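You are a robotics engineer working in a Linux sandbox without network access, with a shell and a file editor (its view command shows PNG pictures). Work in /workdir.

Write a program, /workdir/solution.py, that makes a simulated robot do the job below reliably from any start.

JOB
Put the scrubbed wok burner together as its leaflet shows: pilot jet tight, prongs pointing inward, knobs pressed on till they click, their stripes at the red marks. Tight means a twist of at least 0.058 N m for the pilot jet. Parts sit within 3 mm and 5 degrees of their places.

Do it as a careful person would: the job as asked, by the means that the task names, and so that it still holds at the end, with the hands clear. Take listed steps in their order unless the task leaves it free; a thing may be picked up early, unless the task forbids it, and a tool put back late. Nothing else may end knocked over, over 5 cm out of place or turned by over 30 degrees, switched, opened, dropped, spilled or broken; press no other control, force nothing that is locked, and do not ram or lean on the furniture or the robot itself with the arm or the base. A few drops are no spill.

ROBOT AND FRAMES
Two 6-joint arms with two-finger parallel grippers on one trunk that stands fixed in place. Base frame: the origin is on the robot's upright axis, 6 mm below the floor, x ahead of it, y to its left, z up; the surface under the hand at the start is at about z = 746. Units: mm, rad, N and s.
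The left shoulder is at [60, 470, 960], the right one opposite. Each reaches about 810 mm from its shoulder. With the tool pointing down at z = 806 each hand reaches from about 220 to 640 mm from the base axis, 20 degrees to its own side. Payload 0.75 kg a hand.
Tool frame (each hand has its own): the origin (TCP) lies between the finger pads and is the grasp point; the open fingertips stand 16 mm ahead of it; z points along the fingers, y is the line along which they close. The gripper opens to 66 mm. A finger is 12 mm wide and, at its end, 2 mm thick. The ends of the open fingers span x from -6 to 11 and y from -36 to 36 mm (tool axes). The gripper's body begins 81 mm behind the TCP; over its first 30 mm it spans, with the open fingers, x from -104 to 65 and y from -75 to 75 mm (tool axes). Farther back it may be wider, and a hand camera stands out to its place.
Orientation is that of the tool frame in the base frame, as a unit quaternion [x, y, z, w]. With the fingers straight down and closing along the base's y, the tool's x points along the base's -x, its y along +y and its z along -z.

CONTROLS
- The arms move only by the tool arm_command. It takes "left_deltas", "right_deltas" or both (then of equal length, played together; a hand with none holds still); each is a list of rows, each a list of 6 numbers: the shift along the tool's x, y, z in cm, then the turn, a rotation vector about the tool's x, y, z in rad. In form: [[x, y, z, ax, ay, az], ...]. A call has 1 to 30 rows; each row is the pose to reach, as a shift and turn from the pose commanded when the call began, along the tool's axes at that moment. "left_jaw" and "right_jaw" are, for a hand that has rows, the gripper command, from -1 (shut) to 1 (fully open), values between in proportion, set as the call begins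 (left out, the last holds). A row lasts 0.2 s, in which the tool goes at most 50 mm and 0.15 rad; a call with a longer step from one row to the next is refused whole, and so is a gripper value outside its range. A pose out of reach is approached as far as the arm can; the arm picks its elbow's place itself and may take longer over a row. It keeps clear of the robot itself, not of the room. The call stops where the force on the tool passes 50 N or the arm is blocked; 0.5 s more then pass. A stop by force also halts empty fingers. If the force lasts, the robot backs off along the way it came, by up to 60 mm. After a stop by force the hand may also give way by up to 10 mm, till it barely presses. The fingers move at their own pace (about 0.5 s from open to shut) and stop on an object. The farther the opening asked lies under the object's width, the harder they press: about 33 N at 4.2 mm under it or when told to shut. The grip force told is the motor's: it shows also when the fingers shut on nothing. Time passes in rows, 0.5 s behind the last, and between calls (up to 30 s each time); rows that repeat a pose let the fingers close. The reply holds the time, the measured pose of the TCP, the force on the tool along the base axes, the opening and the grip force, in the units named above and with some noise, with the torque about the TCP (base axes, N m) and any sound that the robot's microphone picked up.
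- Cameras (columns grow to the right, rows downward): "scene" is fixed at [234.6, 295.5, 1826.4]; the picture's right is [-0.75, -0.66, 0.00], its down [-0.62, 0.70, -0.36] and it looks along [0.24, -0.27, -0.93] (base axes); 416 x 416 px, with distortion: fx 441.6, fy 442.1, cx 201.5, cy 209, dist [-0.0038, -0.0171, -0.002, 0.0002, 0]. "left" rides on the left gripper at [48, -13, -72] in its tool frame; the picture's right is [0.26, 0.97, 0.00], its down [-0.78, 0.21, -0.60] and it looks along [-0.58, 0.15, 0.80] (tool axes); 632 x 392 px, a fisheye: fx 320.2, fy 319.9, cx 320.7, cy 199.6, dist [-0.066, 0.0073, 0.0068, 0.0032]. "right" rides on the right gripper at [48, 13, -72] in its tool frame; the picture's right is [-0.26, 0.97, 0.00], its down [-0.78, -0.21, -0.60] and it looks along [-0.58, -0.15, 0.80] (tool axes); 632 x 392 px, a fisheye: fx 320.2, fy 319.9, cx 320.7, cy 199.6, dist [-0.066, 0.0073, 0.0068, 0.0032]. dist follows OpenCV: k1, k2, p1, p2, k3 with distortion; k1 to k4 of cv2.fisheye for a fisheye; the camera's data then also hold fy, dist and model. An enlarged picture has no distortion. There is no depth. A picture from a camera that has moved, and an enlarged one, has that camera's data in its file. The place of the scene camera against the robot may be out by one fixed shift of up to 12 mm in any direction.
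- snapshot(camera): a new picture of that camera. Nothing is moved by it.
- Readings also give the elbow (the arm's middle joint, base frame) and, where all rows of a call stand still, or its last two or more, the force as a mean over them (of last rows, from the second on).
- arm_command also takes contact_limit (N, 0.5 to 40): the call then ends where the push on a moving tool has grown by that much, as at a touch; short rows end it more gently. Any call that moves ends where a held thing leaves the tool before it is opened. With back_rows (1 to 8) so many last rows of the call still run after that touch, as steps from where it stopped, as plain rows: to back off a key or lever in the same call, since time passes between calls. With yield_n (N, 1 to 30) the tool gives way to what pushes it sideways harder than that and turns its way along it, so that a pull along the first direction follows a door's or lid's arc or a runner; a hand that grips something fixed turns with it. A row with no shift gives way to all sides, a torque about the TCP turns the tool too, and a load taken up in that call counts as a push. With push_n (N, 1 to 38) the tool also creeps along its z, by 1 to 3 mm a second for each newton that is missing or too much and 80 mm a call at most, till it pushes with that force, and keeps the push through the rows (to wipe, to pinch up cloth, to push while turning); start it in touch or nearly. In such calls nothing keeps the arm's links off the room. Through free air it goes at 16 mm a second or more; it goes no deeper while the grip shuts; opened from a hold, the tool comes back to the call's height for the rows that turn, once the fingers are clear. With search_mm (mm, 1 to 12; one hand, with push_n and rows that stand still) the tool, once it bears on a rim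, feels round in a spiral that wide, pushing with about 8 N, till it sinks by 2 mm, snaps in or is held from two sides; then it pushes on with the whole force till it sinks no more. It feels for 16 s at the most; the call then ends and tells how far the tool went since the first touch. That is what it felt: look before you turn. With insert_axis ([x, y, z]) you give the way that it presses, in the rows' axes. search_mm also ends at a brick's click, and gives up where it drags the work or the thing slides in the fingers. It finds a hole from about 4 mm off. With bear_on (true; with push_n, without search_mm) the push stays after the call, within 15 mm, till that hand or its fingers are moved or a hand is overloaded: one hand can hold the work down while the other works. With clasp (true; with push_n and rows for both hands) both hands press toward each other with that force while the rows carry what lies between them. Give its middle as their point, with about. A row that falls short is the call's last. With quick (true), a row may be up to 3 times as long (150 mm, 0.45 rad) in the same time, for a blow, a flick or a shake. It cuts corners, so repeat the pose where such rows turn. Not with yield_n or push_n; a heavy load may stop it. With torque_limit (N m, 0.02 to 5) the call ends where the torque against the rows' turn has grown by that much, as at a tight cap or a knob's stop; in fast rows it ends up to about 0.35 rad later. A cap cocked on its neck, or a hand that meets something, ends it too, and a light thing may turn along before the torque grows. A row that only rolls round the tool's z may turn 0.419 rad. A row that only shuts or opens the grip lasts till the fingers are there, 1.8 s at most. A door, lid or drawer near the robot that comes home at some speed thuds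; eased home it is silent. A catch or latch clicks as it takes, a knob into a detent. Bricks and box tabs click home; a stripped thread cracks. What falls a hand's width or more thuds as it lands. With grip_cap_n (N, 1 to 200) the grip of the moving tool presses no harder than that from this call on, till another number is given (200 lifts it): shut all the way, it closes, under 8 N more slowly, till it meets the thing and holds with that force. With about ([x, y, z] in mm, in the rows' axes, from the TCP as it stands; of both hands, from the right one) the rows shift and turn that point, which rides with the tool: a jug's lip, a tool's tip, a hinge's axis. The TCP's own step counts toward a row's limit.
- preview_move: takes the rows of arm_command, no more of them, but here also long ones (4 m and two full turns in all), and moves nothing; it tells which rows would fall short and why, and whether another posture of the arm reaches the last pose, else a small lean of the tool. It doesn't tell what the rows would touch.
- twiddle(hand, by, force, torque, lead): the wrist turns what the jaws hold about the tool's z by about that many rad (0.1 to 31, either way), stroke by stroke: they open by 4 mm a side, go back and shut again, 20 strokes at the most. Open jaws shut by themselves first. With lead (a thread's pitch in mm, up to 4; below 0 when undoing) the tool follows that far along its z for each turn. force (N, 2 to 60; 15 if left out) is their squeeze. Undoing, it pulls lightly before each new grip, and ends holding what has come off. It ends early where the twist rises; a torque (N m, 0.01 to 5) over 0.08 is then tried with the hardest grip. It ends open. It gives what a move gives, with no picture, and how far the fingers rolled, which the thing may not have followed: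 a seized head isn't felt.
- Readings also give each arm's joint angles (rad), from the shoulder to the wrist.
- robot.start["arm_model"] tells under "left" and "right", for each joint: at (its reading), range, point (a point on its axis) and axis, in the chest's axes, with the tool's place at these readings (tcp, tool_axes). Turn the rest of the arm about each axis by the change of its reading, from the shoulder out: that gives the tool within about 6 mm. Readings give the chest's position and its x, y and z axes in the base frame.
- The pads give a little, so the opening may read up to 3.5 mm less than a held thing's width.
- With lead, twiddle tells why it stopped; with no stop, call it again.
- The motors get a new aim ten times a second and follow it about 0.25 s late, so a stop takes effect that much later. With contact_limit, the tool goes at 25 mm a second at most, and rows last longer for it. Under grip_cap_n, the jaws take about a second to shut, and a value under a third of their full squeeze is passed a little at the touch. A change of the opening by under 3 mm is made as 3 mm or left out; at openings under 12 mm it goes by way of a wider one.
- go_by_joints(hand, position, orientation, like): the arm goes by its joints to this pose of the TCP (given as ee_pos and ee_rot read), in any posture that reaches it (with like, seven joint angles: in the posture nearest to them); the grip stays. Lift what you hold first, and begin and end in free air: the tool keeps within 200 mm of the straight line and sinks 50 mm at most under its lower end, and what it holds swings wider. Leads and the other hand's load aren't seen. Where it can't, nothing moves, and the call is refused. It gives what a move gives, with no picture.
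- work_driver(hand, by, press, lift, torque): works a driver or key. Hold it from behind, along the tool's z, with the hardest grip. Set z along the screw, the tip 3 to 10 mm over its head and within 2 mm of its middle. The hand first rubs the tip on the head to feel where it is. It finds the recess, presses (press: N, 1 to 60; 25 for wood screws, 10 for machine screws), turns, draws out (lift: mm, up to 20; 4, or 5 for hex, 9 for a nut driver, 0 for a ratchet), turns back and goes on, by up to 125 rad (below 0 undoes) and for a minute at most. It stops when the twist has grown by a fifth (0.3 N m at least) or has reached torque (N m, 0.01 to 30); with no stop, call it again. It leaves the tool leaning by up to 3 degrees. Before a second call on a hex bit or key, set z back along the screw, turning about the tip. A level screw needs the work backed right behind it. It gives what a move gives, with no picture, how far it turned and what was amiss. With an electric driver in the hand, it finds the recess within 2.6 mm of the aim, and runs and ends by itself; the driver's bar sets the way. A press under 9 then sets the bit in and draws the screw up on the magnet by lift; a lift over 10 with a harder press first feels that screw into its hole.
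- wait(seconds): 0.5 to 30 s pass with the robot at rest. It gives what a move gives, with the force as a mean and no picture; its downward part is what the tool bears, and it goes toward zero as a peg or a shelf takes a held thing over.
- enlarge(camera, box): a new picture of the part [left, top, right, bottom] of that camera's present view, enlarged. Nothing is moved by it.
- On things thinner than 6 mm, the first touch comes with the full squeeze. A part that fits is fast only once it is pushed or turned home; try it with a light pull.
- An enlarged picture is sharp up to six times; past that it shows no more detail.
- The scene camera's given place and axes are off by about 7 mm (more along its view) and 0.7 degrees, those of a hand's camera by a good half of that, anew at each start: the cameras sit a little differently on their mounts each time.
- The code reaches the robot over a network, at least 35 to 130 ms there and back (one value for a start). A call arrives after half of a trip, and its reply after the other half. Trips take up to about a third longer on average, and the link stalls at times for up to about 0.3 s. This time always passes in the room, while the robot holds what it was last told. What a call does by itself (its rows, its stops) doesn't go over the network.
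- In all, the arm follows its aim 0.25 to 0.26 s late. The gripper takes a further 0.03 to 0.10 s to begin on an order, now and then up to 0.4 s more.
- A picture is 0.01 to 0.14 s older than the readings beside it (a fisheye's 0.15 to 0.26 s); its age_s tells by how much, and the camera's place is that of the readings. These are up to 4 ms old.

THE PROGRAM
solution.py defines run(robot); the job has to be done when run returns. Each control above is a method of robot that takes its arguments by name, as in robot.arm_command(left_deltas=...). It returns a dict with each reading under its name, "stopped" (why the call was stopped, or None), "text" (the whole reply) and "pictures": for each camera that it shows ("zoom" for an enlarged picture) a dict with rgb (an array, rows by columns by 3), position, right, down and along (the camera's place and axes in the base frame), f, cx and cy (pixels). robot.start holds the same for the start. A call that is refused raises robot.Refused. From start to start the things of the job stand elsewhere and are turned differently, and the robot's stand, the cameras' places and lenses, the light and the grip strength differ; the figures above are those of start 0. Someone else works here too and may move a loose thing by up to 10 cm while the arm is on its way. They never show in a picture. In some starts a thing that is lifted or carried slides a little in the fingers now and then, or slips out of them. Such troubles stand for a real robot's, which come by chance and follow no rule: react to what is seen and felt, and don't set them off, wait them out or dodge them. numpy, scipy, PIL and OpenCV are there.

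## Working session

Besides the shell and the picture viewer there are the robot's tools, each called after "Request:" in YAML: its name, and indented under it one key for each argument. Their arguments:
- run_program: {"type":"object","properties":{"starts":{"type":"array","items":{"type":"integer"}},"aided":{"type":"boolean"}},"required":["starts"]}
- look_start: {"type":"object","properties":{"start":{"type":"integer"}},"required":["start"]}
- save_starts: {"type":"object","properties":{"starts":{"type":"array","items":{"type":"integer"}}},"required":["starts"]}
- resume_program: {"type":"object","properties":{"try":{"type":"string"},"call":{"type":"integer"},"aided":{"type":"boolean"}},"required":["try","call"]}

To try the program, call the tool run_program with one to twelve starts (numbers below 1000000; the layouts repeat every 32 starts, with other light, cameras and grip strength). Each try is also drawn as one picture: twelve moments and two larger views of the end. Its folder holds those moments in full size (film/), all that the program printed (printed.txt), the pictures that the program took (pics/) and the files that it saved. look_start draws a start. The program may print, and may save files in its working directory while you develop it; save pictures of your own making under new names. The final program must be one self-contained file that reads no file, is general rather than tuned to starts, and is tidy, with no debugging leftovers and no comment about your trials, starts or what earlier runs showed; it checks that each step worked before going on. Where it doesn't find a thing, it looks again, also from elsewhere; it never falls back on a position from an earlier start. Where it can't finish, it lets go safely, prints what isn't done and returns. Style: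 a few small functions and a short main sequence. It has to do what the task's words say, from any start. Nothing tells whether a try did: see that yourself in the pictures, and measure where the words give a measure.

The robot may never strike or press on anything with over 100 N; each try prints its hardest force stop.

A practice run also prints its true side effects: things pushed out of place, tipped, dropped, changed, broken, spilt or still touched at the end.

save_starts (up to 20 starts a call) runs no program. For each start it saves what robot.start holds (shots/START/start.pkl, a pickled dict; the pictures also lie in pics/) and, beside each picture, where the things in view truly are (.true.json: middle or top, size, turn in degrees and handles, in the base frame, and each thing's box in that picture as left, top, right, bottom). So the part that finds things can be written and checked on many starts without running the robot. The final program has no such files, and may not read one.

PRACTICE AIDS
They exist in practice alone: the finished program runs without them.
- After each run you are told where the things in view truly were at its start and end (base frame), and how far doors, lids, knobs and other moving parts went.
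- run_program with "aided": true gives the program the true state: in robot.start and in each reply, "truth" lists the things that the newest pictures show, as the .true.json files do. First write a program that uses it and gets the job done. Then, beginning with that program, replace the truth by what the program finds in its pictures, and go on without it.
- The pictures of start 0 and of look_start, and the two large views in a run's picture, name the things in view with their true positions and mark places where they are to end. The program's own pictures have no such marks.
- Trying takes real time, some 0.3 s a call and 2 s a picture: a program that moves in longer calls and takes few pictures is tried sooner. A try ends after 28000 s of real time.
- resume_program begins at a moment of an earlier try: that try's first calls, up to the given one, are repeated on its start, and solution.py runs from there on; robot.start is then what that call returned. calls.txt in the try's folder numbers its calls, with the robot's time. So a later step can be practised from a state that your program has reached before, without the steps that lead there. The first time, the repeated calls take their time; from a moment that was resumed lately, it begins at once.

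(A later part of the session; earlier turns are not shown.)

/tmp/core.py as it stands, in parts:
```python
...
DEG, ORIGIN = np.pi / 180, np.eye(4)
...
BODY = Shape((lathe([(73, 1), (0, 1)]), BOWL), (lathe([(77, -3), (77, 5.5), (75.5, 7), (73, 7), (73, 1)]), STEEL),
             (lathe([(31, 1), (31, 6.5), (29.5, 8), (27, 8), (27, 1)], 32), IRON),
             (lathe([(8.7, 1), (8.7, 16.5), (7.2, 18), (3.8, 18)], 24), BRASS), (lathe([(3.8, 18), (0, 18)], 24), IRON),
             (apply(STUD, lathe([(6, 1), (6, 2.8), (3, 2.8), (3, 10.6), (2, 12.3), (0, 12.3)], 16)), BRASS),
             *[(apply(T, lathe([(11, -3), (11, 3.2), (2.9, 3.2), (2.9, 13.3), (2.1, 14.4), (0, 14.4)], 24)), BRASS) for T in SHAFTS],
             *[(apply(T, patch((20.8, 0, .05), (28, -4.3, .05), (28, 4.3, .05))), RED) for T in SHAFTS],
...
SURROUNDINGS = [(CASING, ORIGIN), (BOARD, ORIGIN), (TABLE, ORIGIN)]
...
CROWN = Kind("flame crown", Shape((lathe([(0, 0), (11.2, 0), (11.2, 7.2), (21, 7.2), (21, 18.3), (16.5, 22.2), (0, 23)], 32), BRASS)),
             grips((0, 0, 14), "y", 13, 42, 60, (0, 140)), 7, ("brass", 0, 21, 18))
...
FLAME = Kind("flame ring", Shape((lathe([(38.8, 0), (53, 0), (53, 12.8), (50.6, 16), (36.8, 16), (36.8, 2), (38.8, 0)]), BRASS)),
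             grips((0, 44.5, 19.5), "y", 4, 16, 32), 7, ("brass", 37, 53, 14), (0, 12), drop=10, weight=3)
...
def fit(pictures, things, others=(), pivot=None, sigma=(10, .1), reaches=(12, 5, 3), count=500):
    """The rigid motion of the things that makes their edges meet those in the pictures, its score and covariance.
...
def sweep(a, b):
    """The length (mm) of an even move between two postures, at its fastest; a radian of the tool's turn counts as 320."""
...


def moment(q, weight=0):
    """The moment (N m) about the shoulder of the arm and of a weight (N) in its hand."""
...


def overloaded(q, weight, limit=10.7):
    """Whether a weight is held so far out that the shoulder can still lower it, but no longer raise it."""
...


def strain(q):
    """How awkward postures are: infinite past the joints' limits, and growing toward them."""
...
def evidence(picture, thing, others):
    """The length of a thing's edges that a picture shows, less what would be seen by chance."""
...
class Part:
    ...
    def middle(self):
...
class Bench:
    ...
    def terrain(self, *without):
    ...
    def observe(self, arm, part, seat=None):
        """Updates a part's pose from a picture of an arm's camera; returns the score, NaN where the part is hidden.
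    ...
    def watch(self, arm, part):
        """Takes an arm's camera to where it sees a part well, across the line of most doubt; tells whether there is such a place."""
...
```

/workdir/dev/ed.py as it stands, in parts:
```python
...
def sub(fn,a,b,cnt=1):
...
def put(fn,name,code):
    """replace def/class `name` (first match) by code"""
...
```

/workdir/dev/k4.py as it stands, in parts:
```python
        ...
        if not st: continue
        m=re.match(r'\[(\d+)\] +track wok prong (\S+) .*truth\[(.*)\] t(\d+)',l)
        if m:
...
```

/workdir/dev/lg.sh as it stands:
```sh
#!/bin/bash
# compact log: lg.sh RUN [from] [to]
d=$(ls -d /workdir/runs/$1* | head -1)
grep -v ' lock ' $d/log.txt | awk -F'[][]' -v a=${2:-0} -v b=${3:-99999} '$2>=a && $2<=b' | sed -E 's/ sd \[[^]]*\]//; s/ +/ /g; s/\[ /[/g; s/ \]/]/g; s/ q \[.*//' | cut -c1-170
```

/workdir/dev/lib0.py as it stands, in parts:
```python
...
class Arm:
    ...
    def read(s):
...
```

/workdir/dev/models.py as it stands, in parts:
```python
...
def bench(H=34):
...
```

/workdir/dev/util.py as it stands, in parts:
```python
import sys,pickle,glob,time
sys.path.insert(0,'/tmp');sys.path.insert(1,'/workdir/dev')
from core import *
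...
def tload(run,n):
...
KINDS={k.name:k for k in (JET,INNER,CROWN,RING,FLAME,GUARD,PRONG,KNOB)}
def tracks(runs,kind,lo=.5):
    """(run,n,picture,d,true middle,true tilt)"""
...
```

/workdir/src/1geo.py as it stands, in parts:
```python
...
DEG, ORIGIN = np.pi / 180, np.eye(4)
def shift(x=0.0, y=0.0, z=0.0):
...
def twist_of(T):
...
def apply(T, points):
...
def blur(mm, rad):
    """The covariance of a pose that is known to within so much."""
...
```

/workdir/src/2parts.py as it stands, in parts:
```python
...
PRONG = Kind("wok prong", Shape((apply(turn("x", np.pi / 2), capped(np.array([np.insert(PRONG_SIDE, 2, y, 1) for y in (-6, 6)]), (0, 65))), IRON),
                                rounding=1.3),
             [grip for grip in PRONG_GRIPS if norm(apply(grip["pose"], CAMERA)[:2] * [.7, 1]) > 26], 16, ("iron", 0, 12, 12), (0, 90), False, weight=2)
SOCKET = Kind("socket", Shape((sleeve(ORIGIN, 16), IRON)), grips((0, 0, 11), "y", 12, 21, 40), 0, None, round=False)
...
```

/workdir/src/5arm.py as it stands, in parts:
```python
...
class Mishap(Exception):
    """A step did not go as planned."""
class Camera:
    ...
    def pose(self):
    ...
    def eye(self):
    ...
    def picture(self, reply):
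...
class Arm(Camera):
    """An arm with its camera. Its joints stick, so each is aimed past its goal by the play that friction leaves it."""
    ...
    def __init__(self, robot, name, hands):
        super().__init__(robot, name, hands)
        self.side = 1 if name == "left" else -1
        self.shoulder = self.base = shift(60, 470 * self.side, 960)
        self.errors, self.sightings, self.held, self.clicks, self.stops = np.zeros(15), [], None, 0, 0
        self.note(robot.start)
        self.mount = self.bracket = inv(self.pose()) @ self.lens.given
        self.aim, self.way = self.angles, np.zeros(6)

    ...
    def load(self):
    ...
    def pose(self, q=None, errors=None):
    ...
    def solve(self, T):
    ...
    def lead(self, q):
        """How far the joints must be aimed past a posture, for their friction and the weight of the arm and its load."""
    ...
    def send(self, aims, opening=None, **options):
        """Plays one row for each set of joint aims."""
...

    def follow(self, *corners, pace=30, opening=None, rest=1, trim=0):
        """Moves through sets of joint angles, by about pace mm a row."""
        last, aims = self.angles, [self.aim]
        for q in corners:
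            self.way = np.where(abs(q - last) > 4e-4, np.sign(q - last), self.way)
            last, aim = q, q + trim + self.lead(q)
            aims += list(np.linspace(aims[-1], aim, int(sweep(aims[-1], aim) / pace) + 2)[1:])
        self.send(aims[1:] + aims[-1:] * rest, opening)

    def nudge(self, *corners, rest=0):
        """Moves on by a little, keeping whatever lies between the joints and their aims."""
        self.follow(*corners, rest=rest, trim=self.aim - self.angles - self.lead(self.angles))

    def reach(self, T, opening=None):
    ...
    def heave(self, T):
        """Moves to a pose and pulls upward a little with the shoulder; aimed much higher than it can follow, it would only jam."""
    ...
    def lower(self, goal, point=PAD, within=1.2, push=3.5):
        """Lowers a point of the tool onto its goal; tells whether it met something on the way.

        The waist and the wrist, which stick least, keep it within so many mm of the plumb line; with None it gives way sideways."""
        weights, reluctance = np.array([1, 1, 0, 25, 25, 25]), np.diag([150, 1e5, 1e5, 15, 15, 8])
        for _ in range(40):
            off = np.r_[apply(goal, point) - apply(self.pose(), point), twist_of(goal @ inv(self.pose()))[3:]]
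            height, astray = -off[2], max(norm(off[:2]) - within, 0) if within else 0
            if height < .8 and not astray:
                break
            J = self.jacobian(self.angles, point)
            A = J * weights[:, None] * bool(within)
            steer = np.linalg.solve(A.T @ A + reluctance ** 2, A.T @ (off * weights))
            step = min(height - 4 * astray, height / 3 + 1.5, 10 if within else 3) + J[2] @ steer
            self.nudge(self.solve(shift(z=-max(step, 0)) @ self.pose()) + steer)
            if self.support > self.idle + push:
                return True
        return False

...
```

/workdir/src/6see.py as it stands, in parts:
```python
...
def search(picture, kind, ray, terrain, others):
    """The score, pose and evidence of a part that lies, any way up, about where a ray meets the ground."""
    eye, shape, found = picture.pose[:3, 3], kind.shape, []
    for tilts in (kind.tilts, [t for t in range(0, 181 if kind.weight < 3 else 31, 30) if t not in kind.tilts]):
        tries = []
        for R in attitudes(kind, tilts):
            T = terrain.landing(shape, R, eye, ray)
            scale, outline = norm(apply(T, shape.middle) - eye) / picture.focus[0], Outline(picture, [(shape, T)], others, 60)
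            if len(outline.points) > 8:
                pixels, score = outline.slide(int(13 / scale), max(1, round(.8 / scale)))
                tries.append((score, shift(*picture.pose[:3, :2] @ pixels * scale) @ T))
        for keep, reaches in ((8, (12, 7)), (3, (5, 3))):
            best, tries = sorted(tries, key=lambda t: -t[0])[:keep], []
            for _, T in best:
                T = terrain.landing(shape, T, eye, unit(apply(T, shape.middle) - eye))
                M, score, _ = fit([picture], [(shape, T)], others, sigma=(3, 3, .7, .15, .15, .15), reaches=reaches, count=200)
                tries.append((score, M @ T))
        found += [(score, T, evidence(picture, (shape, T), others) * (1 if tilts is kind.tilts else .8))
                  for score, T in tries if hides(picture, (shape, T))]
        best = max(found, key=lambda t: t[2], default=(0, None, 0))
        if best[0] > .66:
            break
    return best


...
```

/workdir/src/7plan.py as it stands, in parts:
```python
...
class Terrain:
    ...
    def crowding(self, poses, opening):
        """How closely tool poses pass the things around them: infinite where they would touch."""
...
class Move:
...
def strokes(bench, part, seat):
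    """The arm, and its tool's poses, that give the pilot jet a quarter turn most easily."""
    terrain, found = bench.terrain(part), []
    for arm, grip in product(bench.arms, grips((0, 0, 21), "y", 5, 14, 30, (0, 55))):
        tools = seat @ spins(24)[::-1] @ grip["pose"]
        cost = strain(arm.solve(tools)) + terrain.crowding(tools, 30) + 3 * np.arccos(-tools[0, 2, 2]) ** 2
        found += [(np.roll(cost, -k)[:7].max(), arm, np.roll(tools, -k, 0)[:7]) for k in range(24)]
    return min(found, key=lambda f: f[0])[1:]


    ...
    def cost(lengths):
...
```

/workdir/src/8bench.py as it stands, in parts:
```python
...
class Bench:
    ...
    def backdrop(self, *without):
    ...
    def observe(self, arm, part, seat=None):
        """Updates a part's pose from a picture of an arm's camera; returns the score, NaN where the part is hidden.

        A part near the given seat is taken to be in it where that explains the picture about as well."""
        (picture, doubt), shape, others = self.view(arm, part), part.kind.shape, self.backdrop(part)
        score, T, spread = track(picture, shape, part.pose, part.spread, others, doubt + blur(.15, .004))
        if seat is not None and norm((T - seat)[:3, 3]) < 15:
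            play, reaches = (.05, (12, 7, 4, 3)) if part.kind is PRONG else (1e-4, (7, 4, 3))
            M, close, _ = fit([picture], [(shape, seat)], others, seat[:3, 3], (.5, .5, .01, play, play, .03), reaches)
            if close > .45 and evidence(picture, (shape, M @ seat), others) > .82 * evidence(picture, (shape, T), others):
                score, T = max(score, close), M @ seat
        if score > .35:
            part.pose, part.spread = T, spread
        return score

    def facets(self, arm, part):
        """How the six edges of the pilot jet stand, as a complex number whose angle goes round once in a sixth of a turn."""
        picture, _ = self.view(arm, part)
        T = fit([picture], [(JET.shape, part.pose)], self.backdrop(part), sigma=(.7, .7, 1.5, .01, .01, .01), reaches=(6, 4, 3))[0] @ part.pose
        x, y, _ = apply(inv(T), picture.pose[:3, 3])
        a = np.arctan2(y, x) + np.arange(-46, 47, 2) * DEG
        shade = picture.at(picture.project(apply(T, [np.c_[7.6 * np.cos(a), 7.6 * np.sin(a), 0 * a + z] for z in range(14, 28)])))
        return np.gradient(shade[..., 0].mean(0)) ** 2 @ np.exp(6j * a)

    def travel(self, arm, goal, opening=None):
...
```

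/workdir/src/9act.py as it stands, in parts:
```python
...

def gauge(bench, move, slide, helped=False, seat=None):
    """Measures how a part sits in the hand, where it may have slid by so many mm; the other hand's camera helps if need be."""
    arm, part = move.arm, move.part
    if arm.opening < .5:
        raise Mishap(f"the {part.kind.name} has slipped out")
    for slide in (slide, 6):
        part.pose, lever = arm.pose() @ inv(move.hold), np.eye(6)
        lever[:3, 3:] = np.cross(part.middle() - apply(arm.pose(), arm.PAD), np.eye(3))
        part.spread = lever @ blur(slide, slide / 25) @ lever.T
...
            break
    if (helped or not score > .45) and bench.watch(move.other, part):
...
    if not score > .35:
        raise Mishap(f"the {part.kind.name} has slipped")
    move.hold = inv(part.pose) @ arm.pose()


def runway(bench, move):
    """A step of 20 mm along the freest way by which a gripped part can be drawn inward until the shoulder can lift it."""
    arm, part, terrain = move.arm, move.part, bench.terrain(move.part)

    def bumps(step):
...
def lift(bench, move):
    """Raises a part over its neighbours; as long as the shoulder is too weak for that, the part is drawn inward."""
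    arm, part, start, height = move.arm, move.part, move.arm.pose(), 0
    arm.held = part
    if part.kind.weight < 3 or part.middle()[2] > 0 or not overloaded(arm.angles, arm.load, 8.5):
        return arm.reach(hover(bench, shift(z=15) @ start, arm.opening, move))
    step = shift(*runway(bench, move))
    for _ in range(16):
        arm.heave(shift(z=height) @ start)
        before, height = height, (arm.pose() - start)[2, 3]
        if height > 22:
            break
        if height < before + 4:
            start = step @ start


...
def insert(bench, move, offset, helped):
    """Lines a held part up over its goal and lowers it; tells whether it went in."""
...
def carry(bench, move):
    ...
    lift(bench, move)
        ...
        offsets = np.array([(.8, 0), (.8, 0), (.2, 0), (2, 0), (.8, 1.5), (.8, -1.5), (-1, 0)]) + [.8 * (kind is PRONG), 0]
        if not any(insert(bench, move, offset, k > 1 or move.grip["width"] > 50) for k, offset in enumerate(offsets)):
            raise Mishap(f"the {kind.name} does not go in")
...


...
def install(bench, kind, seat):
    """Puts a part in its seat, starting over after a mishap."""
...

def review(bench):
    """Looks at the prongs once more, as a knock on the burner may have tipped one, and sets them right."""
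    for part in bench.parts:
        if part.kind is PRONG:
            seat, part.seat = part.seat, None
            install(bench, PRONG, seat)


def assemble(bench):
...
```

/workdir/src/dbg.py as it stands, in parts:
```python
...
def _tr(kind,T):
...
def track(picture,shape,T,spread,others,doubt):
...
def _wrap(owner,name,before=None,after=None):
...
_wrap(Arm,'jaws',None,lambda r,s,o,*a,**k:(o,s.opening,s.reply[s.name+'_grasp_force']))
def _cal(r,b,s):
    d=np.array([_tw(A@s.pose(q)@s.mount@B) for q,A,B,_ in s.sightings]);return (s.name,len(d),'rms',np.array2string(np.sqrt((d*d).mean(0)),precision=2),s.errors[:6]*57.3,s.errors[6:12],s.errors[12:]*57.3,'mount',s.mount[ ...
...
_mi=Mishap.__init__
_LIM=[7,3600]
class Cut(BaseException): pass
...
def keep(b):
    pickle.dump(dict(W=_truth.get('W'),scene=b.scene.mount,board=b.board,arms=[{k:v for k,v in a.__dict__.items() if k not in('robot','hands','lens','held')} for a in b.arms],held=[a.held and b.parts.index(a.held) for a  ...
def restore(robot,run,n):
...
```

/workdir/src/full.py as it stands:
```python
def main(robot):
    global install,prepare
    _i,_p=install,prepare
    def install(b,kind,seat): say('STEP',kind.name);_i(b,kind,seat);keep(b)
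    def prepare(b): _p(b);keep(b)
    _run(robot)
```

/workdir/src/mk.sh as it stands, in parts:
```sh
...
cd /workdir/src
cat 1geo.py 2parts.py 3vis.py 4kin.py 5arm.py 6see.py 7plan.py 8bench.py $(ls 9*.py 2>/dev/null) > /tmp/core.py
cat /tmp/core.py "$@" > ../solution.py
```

View /workdir/tmp/m.jpg

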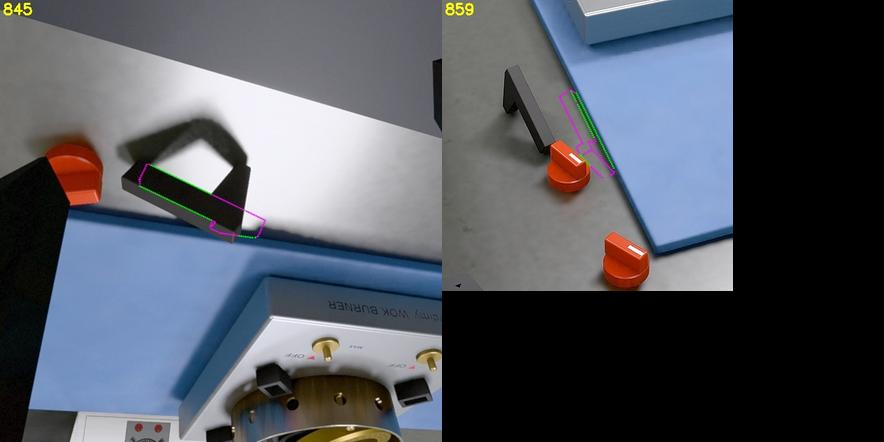

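```bash
cd /workdir/dev && cp -r ../src ../tmp/src_bak6 && cat > /tmp/e.py <<'E'
import sys;sys.path.insert(0,'/workdir/dev')
from ed import *
put('5arm.py','follow','''
    def follow(self, *corners, pace=30, opening=None, rest=1, trim=0):
        """Moves through sets of joint angles, by about pace mm a row; a loaded shoulder is raised no faster than it can follow."""
        last, aims = self.angles, [self.aim]
        for q in corners:
            self.way = np.where(abs(q - last) > 4e-4, np.sign(q - last), self.way)
            last, aim, rows = q, q + trim + self.lead(q), 2
            while rows > 1:
                climb = (aims[-1] - aim)[1] / max(.012 * (11 - moment(aims[-1], self.load)), .008) * (self.load > 1)
                rows = int(max(sweep(aims[-1], aim) / pace, climb)) + 1
                aims.append(aims[-1] + (aim - aims[-1]) / rows)
        self.send(aims[1:] + aims[-1:] * rest, opening)
''')
sub('5arm.py','height / 3 + 1.5, 10 if within else 3)','height / 3 + 1.5, 10 if within or height > 40 else 3)')
sub('5arm.py','''        for _ in range(40):
            off''','''        for _ in range(50):
            off''')
sub('9act.py','''        if height > 22:
            break
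        if height < before + 4:
''','''        if height > 22 and not overloaded(arm.angles, arm.load):
            break
        if height < before + 4 or height > 22:
''')
sub('9act.py','arm.heave(shift(z=height) @ start)','arm.heave(shift(z=min(height, 15)) @ start)')
put('9act.py','gauge','''
def gauge(bench, move, slide, helped=False, seat=None):
    """Measures how a part sits in the hand, where it may have slid by so many mm; the other hand's camera helps if need be."""
    arm, part = move.arm, move.part
    if arm.opening < .5:
        raise Mishap(f"the {part.kind.name} has slipped out")
    for slide in (slide, 6):
        part.pose, lever = arm.pose() @ inv(move.hold), np.kron(np.eye(2), arm.pose()[:3, :3])
        lever[:3, 3:] = np.cross(lever[3:, 3:], part.middle() - apply(arm.pose(), arm.PAD), axis=0)
        part.spread = lever @ blur(slide, slide / 25) @ lever.T
        if (score := bench.observe(arm, part, seat)) > .5:
            break
    if helped or not score > .45:
        part.spread = part.spread + lever @ blur((slide, 0, slide), (0, slide / 25, 0)) @ lever.T
        if bench.watch(move.other, part):
            score = np.fmax(score, bench.observe(move.other, part, seat))
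    if not score > .35:
        raise Mishap(f"the {part.kind.name} has slipped")
    move.hold = inv(part.pose) @ arm.pose()
    if part.kind is PRONG and norm(twist_of(inv(move.hold) @ move.grip["pose"])[3:]) > 20 * DEG:
        raise Mishap(f"the {part.kind.name} sits askew in the hand")
''')
sub('9act.py','k > 1 or move.grip["width"] > 50','k > 1 or kind is PRONG')
sub('7plan.py','''        cost = strain(arm.solve(tools)) + terrain.crowding(tools, 30) + 3 * np.arccos(-tools[0, 2, 2]) ** 2
''','''        cost = strain(q := arm.solve(tools)) + terrain.crowding(tools, 30) + 3 * np.arccos(-tools[0, 2, 2]) ** 2
        cost[abs(q - np.roll(q, 1, 0)).max(1) > 1] = np.inf
''')
sub('6see.py','''outline.slide(int(13 / scale), max(1, round(.8 / scale)))''','''outline.slide(int(reach / scale), max(1, round(reach / 16 / scale)))''')
sub('6see.py','''    eye, shape, found = picture.pose[:3, 3], kind.shape, []''','''    eye, shape, reach, found = picture.pose[:3, 3], kind.shape, 26 if kind is PRONG else 13, []''')
sub('2parts.py','("iron", 0, 12, 12), (0, 90)','("iron", 0, 12, 12), (0, 57, 90)')
E
python3 /tmp/e.py; cd ../src; ./mk.sh dbg.py full.py; grep -n -A4 'def blur' 1geo.py; cd ../dev; cat > /tmp/t.py <<'E'
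sys=__import__('sys');sys.path.insert(0,'/workdir/dev')
from util import *
S=pickle.load(open('/workdir/runs/039_start14/sends.pkl','rb'))
r=np.array([3.,4,5]);print(np.allclose(np.cross(r,np.eye(3)),np.cross(np.eye(3),r,axis=0)))
for run,n,p,d,c,t in tracks(['039_start14'],PRONG):
    if n in (711,722):
        P=[s for s in S if s['arm']=='left' and s['n']<n][-1]['pose'];lever=np.kron(np.eye(2),P[:3,:3]);lever[:3,3:]=np.cross(lever[3:,3:],apply(d['T'],PRONG.shape.middle)-apply(P,Arm.PAD),axis=0)
        for s in (0,1.2,2):
            sc,T,_=track(p,PRONG.shape,d['T'],d['spread']+lever@blur((s,0,s),(0,s/25,0))@lever.T,d['others'],d['doubt']);print(n,s,c-apply(T,PRONG.shape.middle),np.degrees(np.arccos(T[2,2])).round(1),t)
E
OMP_NUM_THREADS=1 python3 /tmp/t.py;  cd ..; dev/lg.sh 039_start11 648 790 | grep -v 'KEPT\|SLID' | sed -E 's/moved \[[^]]*\] //; s/track wok prong/T/' | cut -c1-80| head -24
```

```text
54:def blur(mm, rad):
55-    """The covariance of a pose that is known to within so much."""
56-    return np.diag(np.r_[np.broadcast_to(mm, 3), np.broadcast_to(rad, 3)] ** 2)
57-
58-
True
711 0 [ 2.22  1.81 -0.21] 7.0 7
711 1.2 [ 2.32  1.91 -0.28] 7.1 7
711 2 [ 2.31  1.92 -0.29] 7.1 7
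722 0 [1.5 0.3 0.1] 15.5 15
722 1.2 [1.56 0.36 0.06] 15.6 15
722 2 [1.56 0.35 0.1 ] 15.6 15
[649] jaws n=1 0 11.5 33.1
[649] carry wok prong left slant 15 down w 12 op 11.5 cost 1.1 last [-71.4 71.4 
[651] T 0.75 at [-121.6 318.8 -20.3] t0.7 truth[-3.5 -0.6 -0.9] t1
[656] T 0.43 at [-75.6 76.4 76.5] t9.1 truth[0.3 0. -6.2] t3
[657] T 0.45 at [-74.2 78.9 76.3] t9.6 truth[-3.7 -5.4 -5.9] t3
[659] T 0.49 at [-73.2 74.7 51.7] t4.1 truth[-3.3 -5.3 -8.4] t5
[660] T 0.43 at [-73.6 73.9 51.1] t1.6 truth[-1.5 -5.4 -8.6] t5
[663] T 0.84 at [-69.4 66.8 41.] t4.0 truth[-1.2 -0.1 -0.1] t5
[668] lower n=3 False F -0.8/-2.0 [-0.3 1.1 -0.9] [0.4 0.2 -0.2]
[671] feel n=3 True F 1.0 [-70.8 73.2 10.7]
[676] lower n=5 True F 5.6/-2.0 [1.8 1.1 2.7] [0.2 -0.3 0.5]
[678] T 0.45 at [-72.3 71.8 0.5] t1.3 truth[1.4 -1.1 -1.3] t1
[679] T 0.44 at [-81.6 74.6 8.9] t15.3 truth[2. -1. -4.6] t1
[680] T 0.64 at [-75.2 67.1 0.9] t5.2 truth[1.8 2. -1.2] t1
[680] insert n=22 False [5.7 0.9 4.9 0.]
[682] T 0.50 at [-70. 77. 30.7] t3.8 truth[0.6 -1. -0.4] t4
[688] lower n=4 False F -1.7/-3.3 [-0.5 0. -0.4] [0.1 0.5 -0.2]
[692] feel n=4 False F 13.7 [-66.2 66.6 16.3]
[694] T 0.37 at [-65.7 65.6 15.8] t0.8 truth[1.4 -2.5 0.1] t0
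[695] T 0.39 at [-64.4 63.8 16.3] t0.6 truth[0.4 -0.8 -0.4] t0
[696] T 0.74 at [-64.1 61.7 16.8] t0.6 truth[0.2 1.5 -0.9] t0
[696] insert n=16 False [12.1 16.8 1.9 0.7]
[698] T 0.46 at [-74.4 74.8 30.3] t1.9 truth[0.3 -0.3 -0.7] t2
[699] T 0.44 at [-76.8 76. 31.9] t2.4 truth[2.1 -1.6 -2.2] t2
```

```bash
cd /workdir/dev && cat > j2.py <<'E'
from util import *
import os
R=[]
for d in sorted(glob.glob('/workdir/runs/'+sys.argv[1]+'*')):
    run=os.path.basename(d);S=pickle.load(open(d+'/sends.pkl','rb'));G={}
    for l in open(d+'/log.txt'):
        m=re.match(r'\[(\d+)\] +track wok prong (\S+) .*truth\[(.*)\] t(\d+)',l)
        if m:
            n=int(m[1]);last={s['arm']:s for s in S if s['n']<n};h=[s for s in last.values() if s['load']==2]
            if h: G.setdefault(h[0]['n'],[]).append((n,np.array(m[3].split(),float),int(m[4]),h[0]))
    for k,g in G.items():
        if len(g)<2: continue
        (p0,d0),(p1,d1)=tload(run,g[0][0]),tload(run,g[-1][0])
        if norm((p0.pose-p1.pose)[:3,3])<40 or g[-1][2]>12: continue
        ot=[(BODY,ORIGIN),*SURROUNDINGS,*[(KINDS[k].shape,T) for k,T in d1['others']]];sh=PRONG.shape
        c=apply(d1['result'][1],sh.middle)+g[-1][1];err=lambda T:(norm(c-apply(T,sh.middle)),abs(np.degrees(np.arccos(T[2,2]))-g[-1][2]))
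        s1,T1,C1=track(p1,sh,d0['T'],d0['spread'],ot,d1['doubt'])
        s2,T2,C2=track(p0,sh,T1,C1,ot,d0['doubt'])
        M,s3,_=fit([p0,p1],[(sh,T1)],ot,sigma=(2,.05),reaches=(8,5,3));T3=M@T1
        R.append([g[0][3]['op']>30,*err(d1['result'][1]),*err(T1),*err(T2),*err(T3)])
        if max(R[-1][1:])>2.6: print(run[2:],k,'=' if R[-1][0] else '|','%.2f %.2f'%(d0['result'][0],s1),np.round(R[-1][1:],1))
R=np.array(R)
for w in (0,1): print(w,(R[:,0]==w).sum(),np.sqrt((R[R[:,0]==w,1:]**2).mean(0)))
E
OMP_NUM_THREADS=1 python3 j2.py 039 > /tmp/a.txt & cd /workdir/dev; OMP_NUM_THREADS=1 python3 j2.py 038 ; wait; cat /tmp/a.txt
```

```text
8_start10 615 = 0.72 0.67 [2.9 0.4 0.5 0.2 0.7 0.2 0.6 0.3]
8_start3 738 | 0.47 0.74 [0.8 0.  2.9 0.2 1.2 0.1 2.9 0.1]
8_start31 618 = 0.72 0.71 [3.4 0.3 1.5 1.5 0.9 0.8 0.3 0.6]
8_start31 918 = 0.69 0.66 [4.2 0.7 0.7 0.4 0.9 0.4 1.1 0.3]
8_start4 539 = 0.70 0.60 [1.1 0.1 3.2 3.1 3.2 4.1 1.2 0.1]
8_start5 489 = 0.78 0.75 [2.8 0.2 1.8 0.  1.2 0.3 1.1 0.1]
8_start5 507 = 0.65 0.58 [3.1 2.1 3.5 3.3 4.2 4.1 4.5 2.5]
8_start7 818 = 0.62 0.57 [0.6 0.2 4.9 5.7 2.9 4.7 2.3 4.9]
8_start7 892 | 0.50 0.82 [11.1  2.5  0.3  0.1  0.9  0.8  1.4  1.2]
8_start7 909 | 0.64 0.85 [0.8 0.1 5.2 0.  7.9 2.6 6.  0.3]
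8_start7 1110 | 0.52 0.72 [0.5 0.4 4.3 3.9 1.1 1.3 1.7 3.6]
0 16 [2.98 0.83 2.13 1.13 2.25 0.85 2.1  1.02]
1 32 [1.82 0.69 1.66 1.48 1.54 1.43 1.4  1.07]
9_start11 537 = 0.79 0.80 [2.7 0.3 1.3 0.3 1.5 0.4 1.2 0.6]
9_start11 556 = 0.67 0.62 [1.2 2.3 2.7 3.9 1.  1.7 0.6 0.9]
9_start11 619 = 0.70 0.56 [0.6 0.5 2.4 3.6 1.  1.2 0.7 0.6]
9_start11 677 | 0.45 0.71 [2.9 4.2 0.7 0.7 0.6 0.1 0.8 0.9]
9_start11 720 | 0.45 0.72 [3.5 1.6 0.6 0.2 0.6 0.7 0.8 1. ]
9_start11 724 | 0.53 0.86 [3.5 0.2 1.1 0.1 1.1 0.3 1.  0.1]
9_start11 742 | 0.44 0.72 [3.6 1.5 0.3 0.4 0.4 0.4 0.6 0.5]
9_start11 746 | 0.47 0.86 [3.4 0.4 1.  0.5 1.  0.2 1.  0.6]
9_start11 762 | 0.43 0.72 [3.  2.6 0.3 0.2 0.4 0.6 0.6 1.1]
9_start11 766 | 0.39 0.84 [3.9 0.5 1.4 0.4 0.7 0.2 0.6 0.6]
9_start11 782 | 0.42 0.73 [3.  0.7 1.8 0.2 1.2 0.  0.9 0.6]
9_start14 628 = 0.75 0.73 [2.6 0.2 0.6 0.  0.8 0.3 0.8 0.4]
9_start14 641 = 0.71 0.69 [3.  0.  1.4 0.5 1.2 0.2 1.1 0.3]
9_start14 644 = 0.70 0.69 [3.1 0.5 1.2 0.7 1.3 0.7 1.2 0.9]
9_start14 707 | 0.63 0.76 [2.8 0.  3.3 0.1 1.8 1.1 2.2 0. ]
9_start14 773 | 0.34 0.22 [28.2  9.3 21.  15.1 21.5 14.2 21.7 13.4]
9_start3 664 = 0.67 0.57 [1.4 0.5 3.  2.5 1.4 0.3 1.  0.1]
0 16 [7.51 2.72 5.4  3.8  5.47 3.6  5.52 3.41]
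1 28 [1.69 0.63 1.51 1.27 1.23 0.58 1.14 0.59]
```

```bash
cd /workdir/dev && python3 - <<'E'
s=open('j2.py').read()
a=s.index('        s1,T1,C1');b=s.index('        R.append')
s=s[:a]+'''        J=lambda T,r,sg:(lambda M,s,_:(s,M@T))(*fit([p0,p1],[(sh,T)],ot,sigma=sg,reaches=r))
        s1,T1=J(d1['result'][1],(12,8,5,3),(3,.1))
        c2=[(s1,T1),J(d0['T'],(12,8,5,3),(3,.1))];T2=max(c2,key=lambda t:sum(evidence(p,(sh,t[1]),ot) for p in (p0,p1)))[1]
        T3=J(d1['result'][1],(20,12,8,5,3,3),(3,.1))[1]
'''+s[b:]
open('j3.py','w').write(s.replace('max(R[-1][1:])>2.6','max(R[-1][3:])>2.2').replace('g[-1][2]>12','g[-1][2]>10'))
E
OMP_NUM_THREADS=1 python3 j3.py 039 > /tmp/a.txt & cd /workdir/dev; OMP_NUM_THREADS=1 python3 j3.py 038 ; wait; cat /tmp/a.txt
```

```text
8_start7 892 | 0.50 0.32 [11.1  2.5 11.1  2.3  1.9  3.1 11.5  2.5]
8_start7 909 | 0.64 0.41 [0.8 0.1 3.2 0.1 6.8 0.4 5.6 0.1]
0 16 [2.98 0.83 3.12 0.7  2.12 0.86 3.4  0.73]
1 32 [1.82 0.69 1.14 0.46 1.13 0.46 1.13 0.47]
9_start11 677 | 0.45 0.48 [2.9 4.2 2.2 3.8 0.7 0.9 0.7 0.9]
9_start11 720 | 0.45 0.52 [3.5 1.6 2.2 2.3 2.2 2.3 0.8 1. ]
9_start11 742 | 0.44 0.52 [3.6 1.5 2.1 2.9 0.6 0.5 0.6 0.4]
9_start11 762 | 0.43 0.52 [3.  2.6 2.2 2.8 0.5 1.  0.3 0.6]
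0 15 [2.67 1.46 1.43 1.63 1.09 0.89 0.97 0.69]
1 28 [1.69 0.63 1.14 0.59 1.14 0.59 1.14 0.59]
```

```bash
cd /workdir/dev && cat > /tmp/e.py <<'E'
import sys;sys.path.insert(0,'/workdir/dev')
from ed import *
sub('8bench.py','''            part.pose, part.spread = T, spread
        return score
''','''            part.pose, part.spread = T, spread
        arm.latest = picture
        return score

    def triangulate(self, part, guess):
        """Refines a part's pose, or another guess at it, by the latest pictures of both hands together."""
        pictures, shape, others = [arm.latest for arm in self.arms], part.kind.shape, self.backdrop(part)
        fits = [(T, *fit(pictures, [(shape, T)], others, sigma=(3, .1), reaches=(20, 12, 8, 5, 3, 3))) for T in (part.pose, guess)]
        T, M, score, _ = max(fits, key=lambda found: found[2])
        if score > .45:
            part.pose = M @ T
''')
sub('5arm.py','self.errors, self.sightings, self.held, self.clicks, self.stops = np.zeros(15), [], None, 0, 0','self.errors, self.sightings, self.held, self.latest, self.clicks, self.stops = np.zeros(15), [], None, None, 0, 0')
sub('9act.py','''            score = np.fmax(score, bench.observe(move.other, part, seat))
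''','''            score = np.fmax(score, bench.observe(move.other, part, seat))
            bench.triangulate(part, arm.pose() @ inv(move.hold))
''')
put('9act.py','review','''
def review(bench):
    """Looks once more at the loose parts on top, which a knock may have shifted, and sets them right."""
    for part in bench.parts[::-1]:
        if part.kind in (CROWN, FLAME, PRONG):
            seat, part.seat = part.seat, None
            install(bench, part.kind, seat)
''')
sub('dbg.py',"'lens','held')","'lens','held','latest')")
sub('dbg.py',"def _cal(","_wrap(Bench,'triangulate',None,lambda r,b,p,g:(p.pose[:3,3],'t%.1f'%np.degrees(np.arccos(min(1,p.pose[2,2]))),_tr(p.kind,p.pose)))\ndef _cal(")
sub('dbg.py','_LIM=[7,3600]','_LIM=[7,4200]')
E
python3 /tmp/e.py; cd ../src; ./mk.sh dbg.py full.py; cd /tmp; python3 -c "import core"; cd /workdir; dev/lg.sh 039_start14 62 140 | grep -v 'KEPT\|SLID' | sed -E 's/moved \[[^]]*\] //; s/track pilot jet/T/' | cut -c1-80| sed -n '8,26p';  dev/lg.sh 039_start15 405 452 | grep -v 'KEPT\|SLID' | sed -E 's/moved \[[^]]*\] //; s/track flame crown/T/' | cut -c1-80| tail -20
```

```text
[78] carry pilot jet right slant 55 up w 14 op 13.3 cost 3.7 last [-64. -0. 4.5]
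[80] T 0.70 at [-188.4 -180.2 -24.9] t90.3 truth[4.1 -1.7 1.] t90
[84] T 0.69 at [-63.5 -1.2 44.4] t0.8 truth[1. 0.1 -0.5] t1
[86] T 0.67 at [-64.7 0.5 26.2] t0.6 truth[1. -0.3 -1.3] t1
[91] lower n=4 False F 1.5/1.2 [-0.9 0.7 -0.7] [0.6 0.3 0.2]
[94] feel n=3 False F 4.6 [-62.8 0.6 12.2]
[96] T 0.60 at [-63.7 0.5 13.2] t3.9 truth[1.7 0.4 -1.2] t5
[96] insert n=11 False [0.6 8.7 3.9 0.]
[98] T 0.62 at [-62.9 -1.2 30.6] t0.1 truth[2.1 -0.1 -1.7] t1
[104] lower n=5 False F 1.0/0.6 [0.4 0.3 0.7] [-0.3 -0. -0.3]
[106] feel n=2 False F 5.9 [-63.4 0.7 12.7]
[108] T 0.59 at [-64.2 0.1 12.6] t2.6 truth[1.9 0.1 -1.7] t4
[108] insert n=12 False [0.3 8.1 2.6 0.]
[110] T 0.64 at [-64.4 1.2 30.7] t0.8 truth[2. -0. -2.8] t1
[113] T 0.73 at [-63.7 1.7 28.] t0.4 truth[0. -0.7 -0.1] t1
[119] lower n=5 False F 0.4/1.4 [0.1 0.8 -0.6] [0.4 0.1 1.3]
[122] feel n=3 False F 5.4 [-62.3 2.1 11.]
[124] T 0.62 at [-62.8 1.3 11.8] t0.4 truth[1.1 -0.3 0.1] t1
[125] T 0.72 at [-62.7 1.3 11.2] t0.6 truth[0.9 -0.5 0.7] t1
[406] T 0.86 at [-1.9 -0.1 73.3] t0.2 truth[-0.6 0.1 -0.8] t2
[408] T 0.87 at [-1. 3.4 51.3] t0.2 truth[-0.5 0.6 -0.8] t2
[416] lower n=7 False F -0.3/-0.1 [-0.8 0.5 -3.2] [0.2 0.4 0.2]
[419] feel n=3 False F 10.8 [1.3 -1.4 38.1]
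[421] T 0.89 at [1.1 -1.4 38.4] t1.8 truth[-0.6 0. -0.9] t4
[421] insert n=14 False [1.8 5.6 1.8 0.]
[423] T 0.86 at [-0.5 2.4 54.2] t0.8 truth[0. -0.2 0.3] t1
[428] lower n=4 False F 0.1/-0.8 [0.1 -0.1 -0.7] [0.2 -0. 0.1]
[431] feel n=3 False F 5.3 [2.6 1. 36.3]
[433] T 0.88 at [2. -1.3 37.2] t0.9 truth[-0.4 0.1 -0.7] t3
[433] insert n=12 False [2.4 4.4 0.9 0.]
[435] T 0.87 at [-0.2 2.3 52.8] t1.2 truth[-0.4 -0.1 -1.3] t1
[438] T 0.82 at [-0. 2.1 53.3] t0.4 truth[-0.4 -0.1 -0.8] t1
[443] lower n=4 False F 0.4/-1.2 [-1.1 0.1 -2.1] [-0.6 -0.7 0.4]
[445] feel n=2 True F 1.1 [-0.3 0.6 34.1]
[446] lower n=1 True F 6.4/-1.2 [0.9 -0.1 4.2] [-0.9 -1. 0.5]
[448] T 0.89 at [0.7 -0.2 33.6] t1.1 truth[-0.1 0. -1.1] t1
[449] T 0.85 at [0.6 -0. 33.2] t0.4 truth[0. -0. -0.7] t1
[449] insert n=16 True [0.8 0. 0. 0.]
[451] jaws n=1 50.8 50.9 0.1
```

```bash
cd /workdir; rm -rf runs/03[0-4]*/pics runs/03[5-8]*/pics
```

```text
(no output)
```

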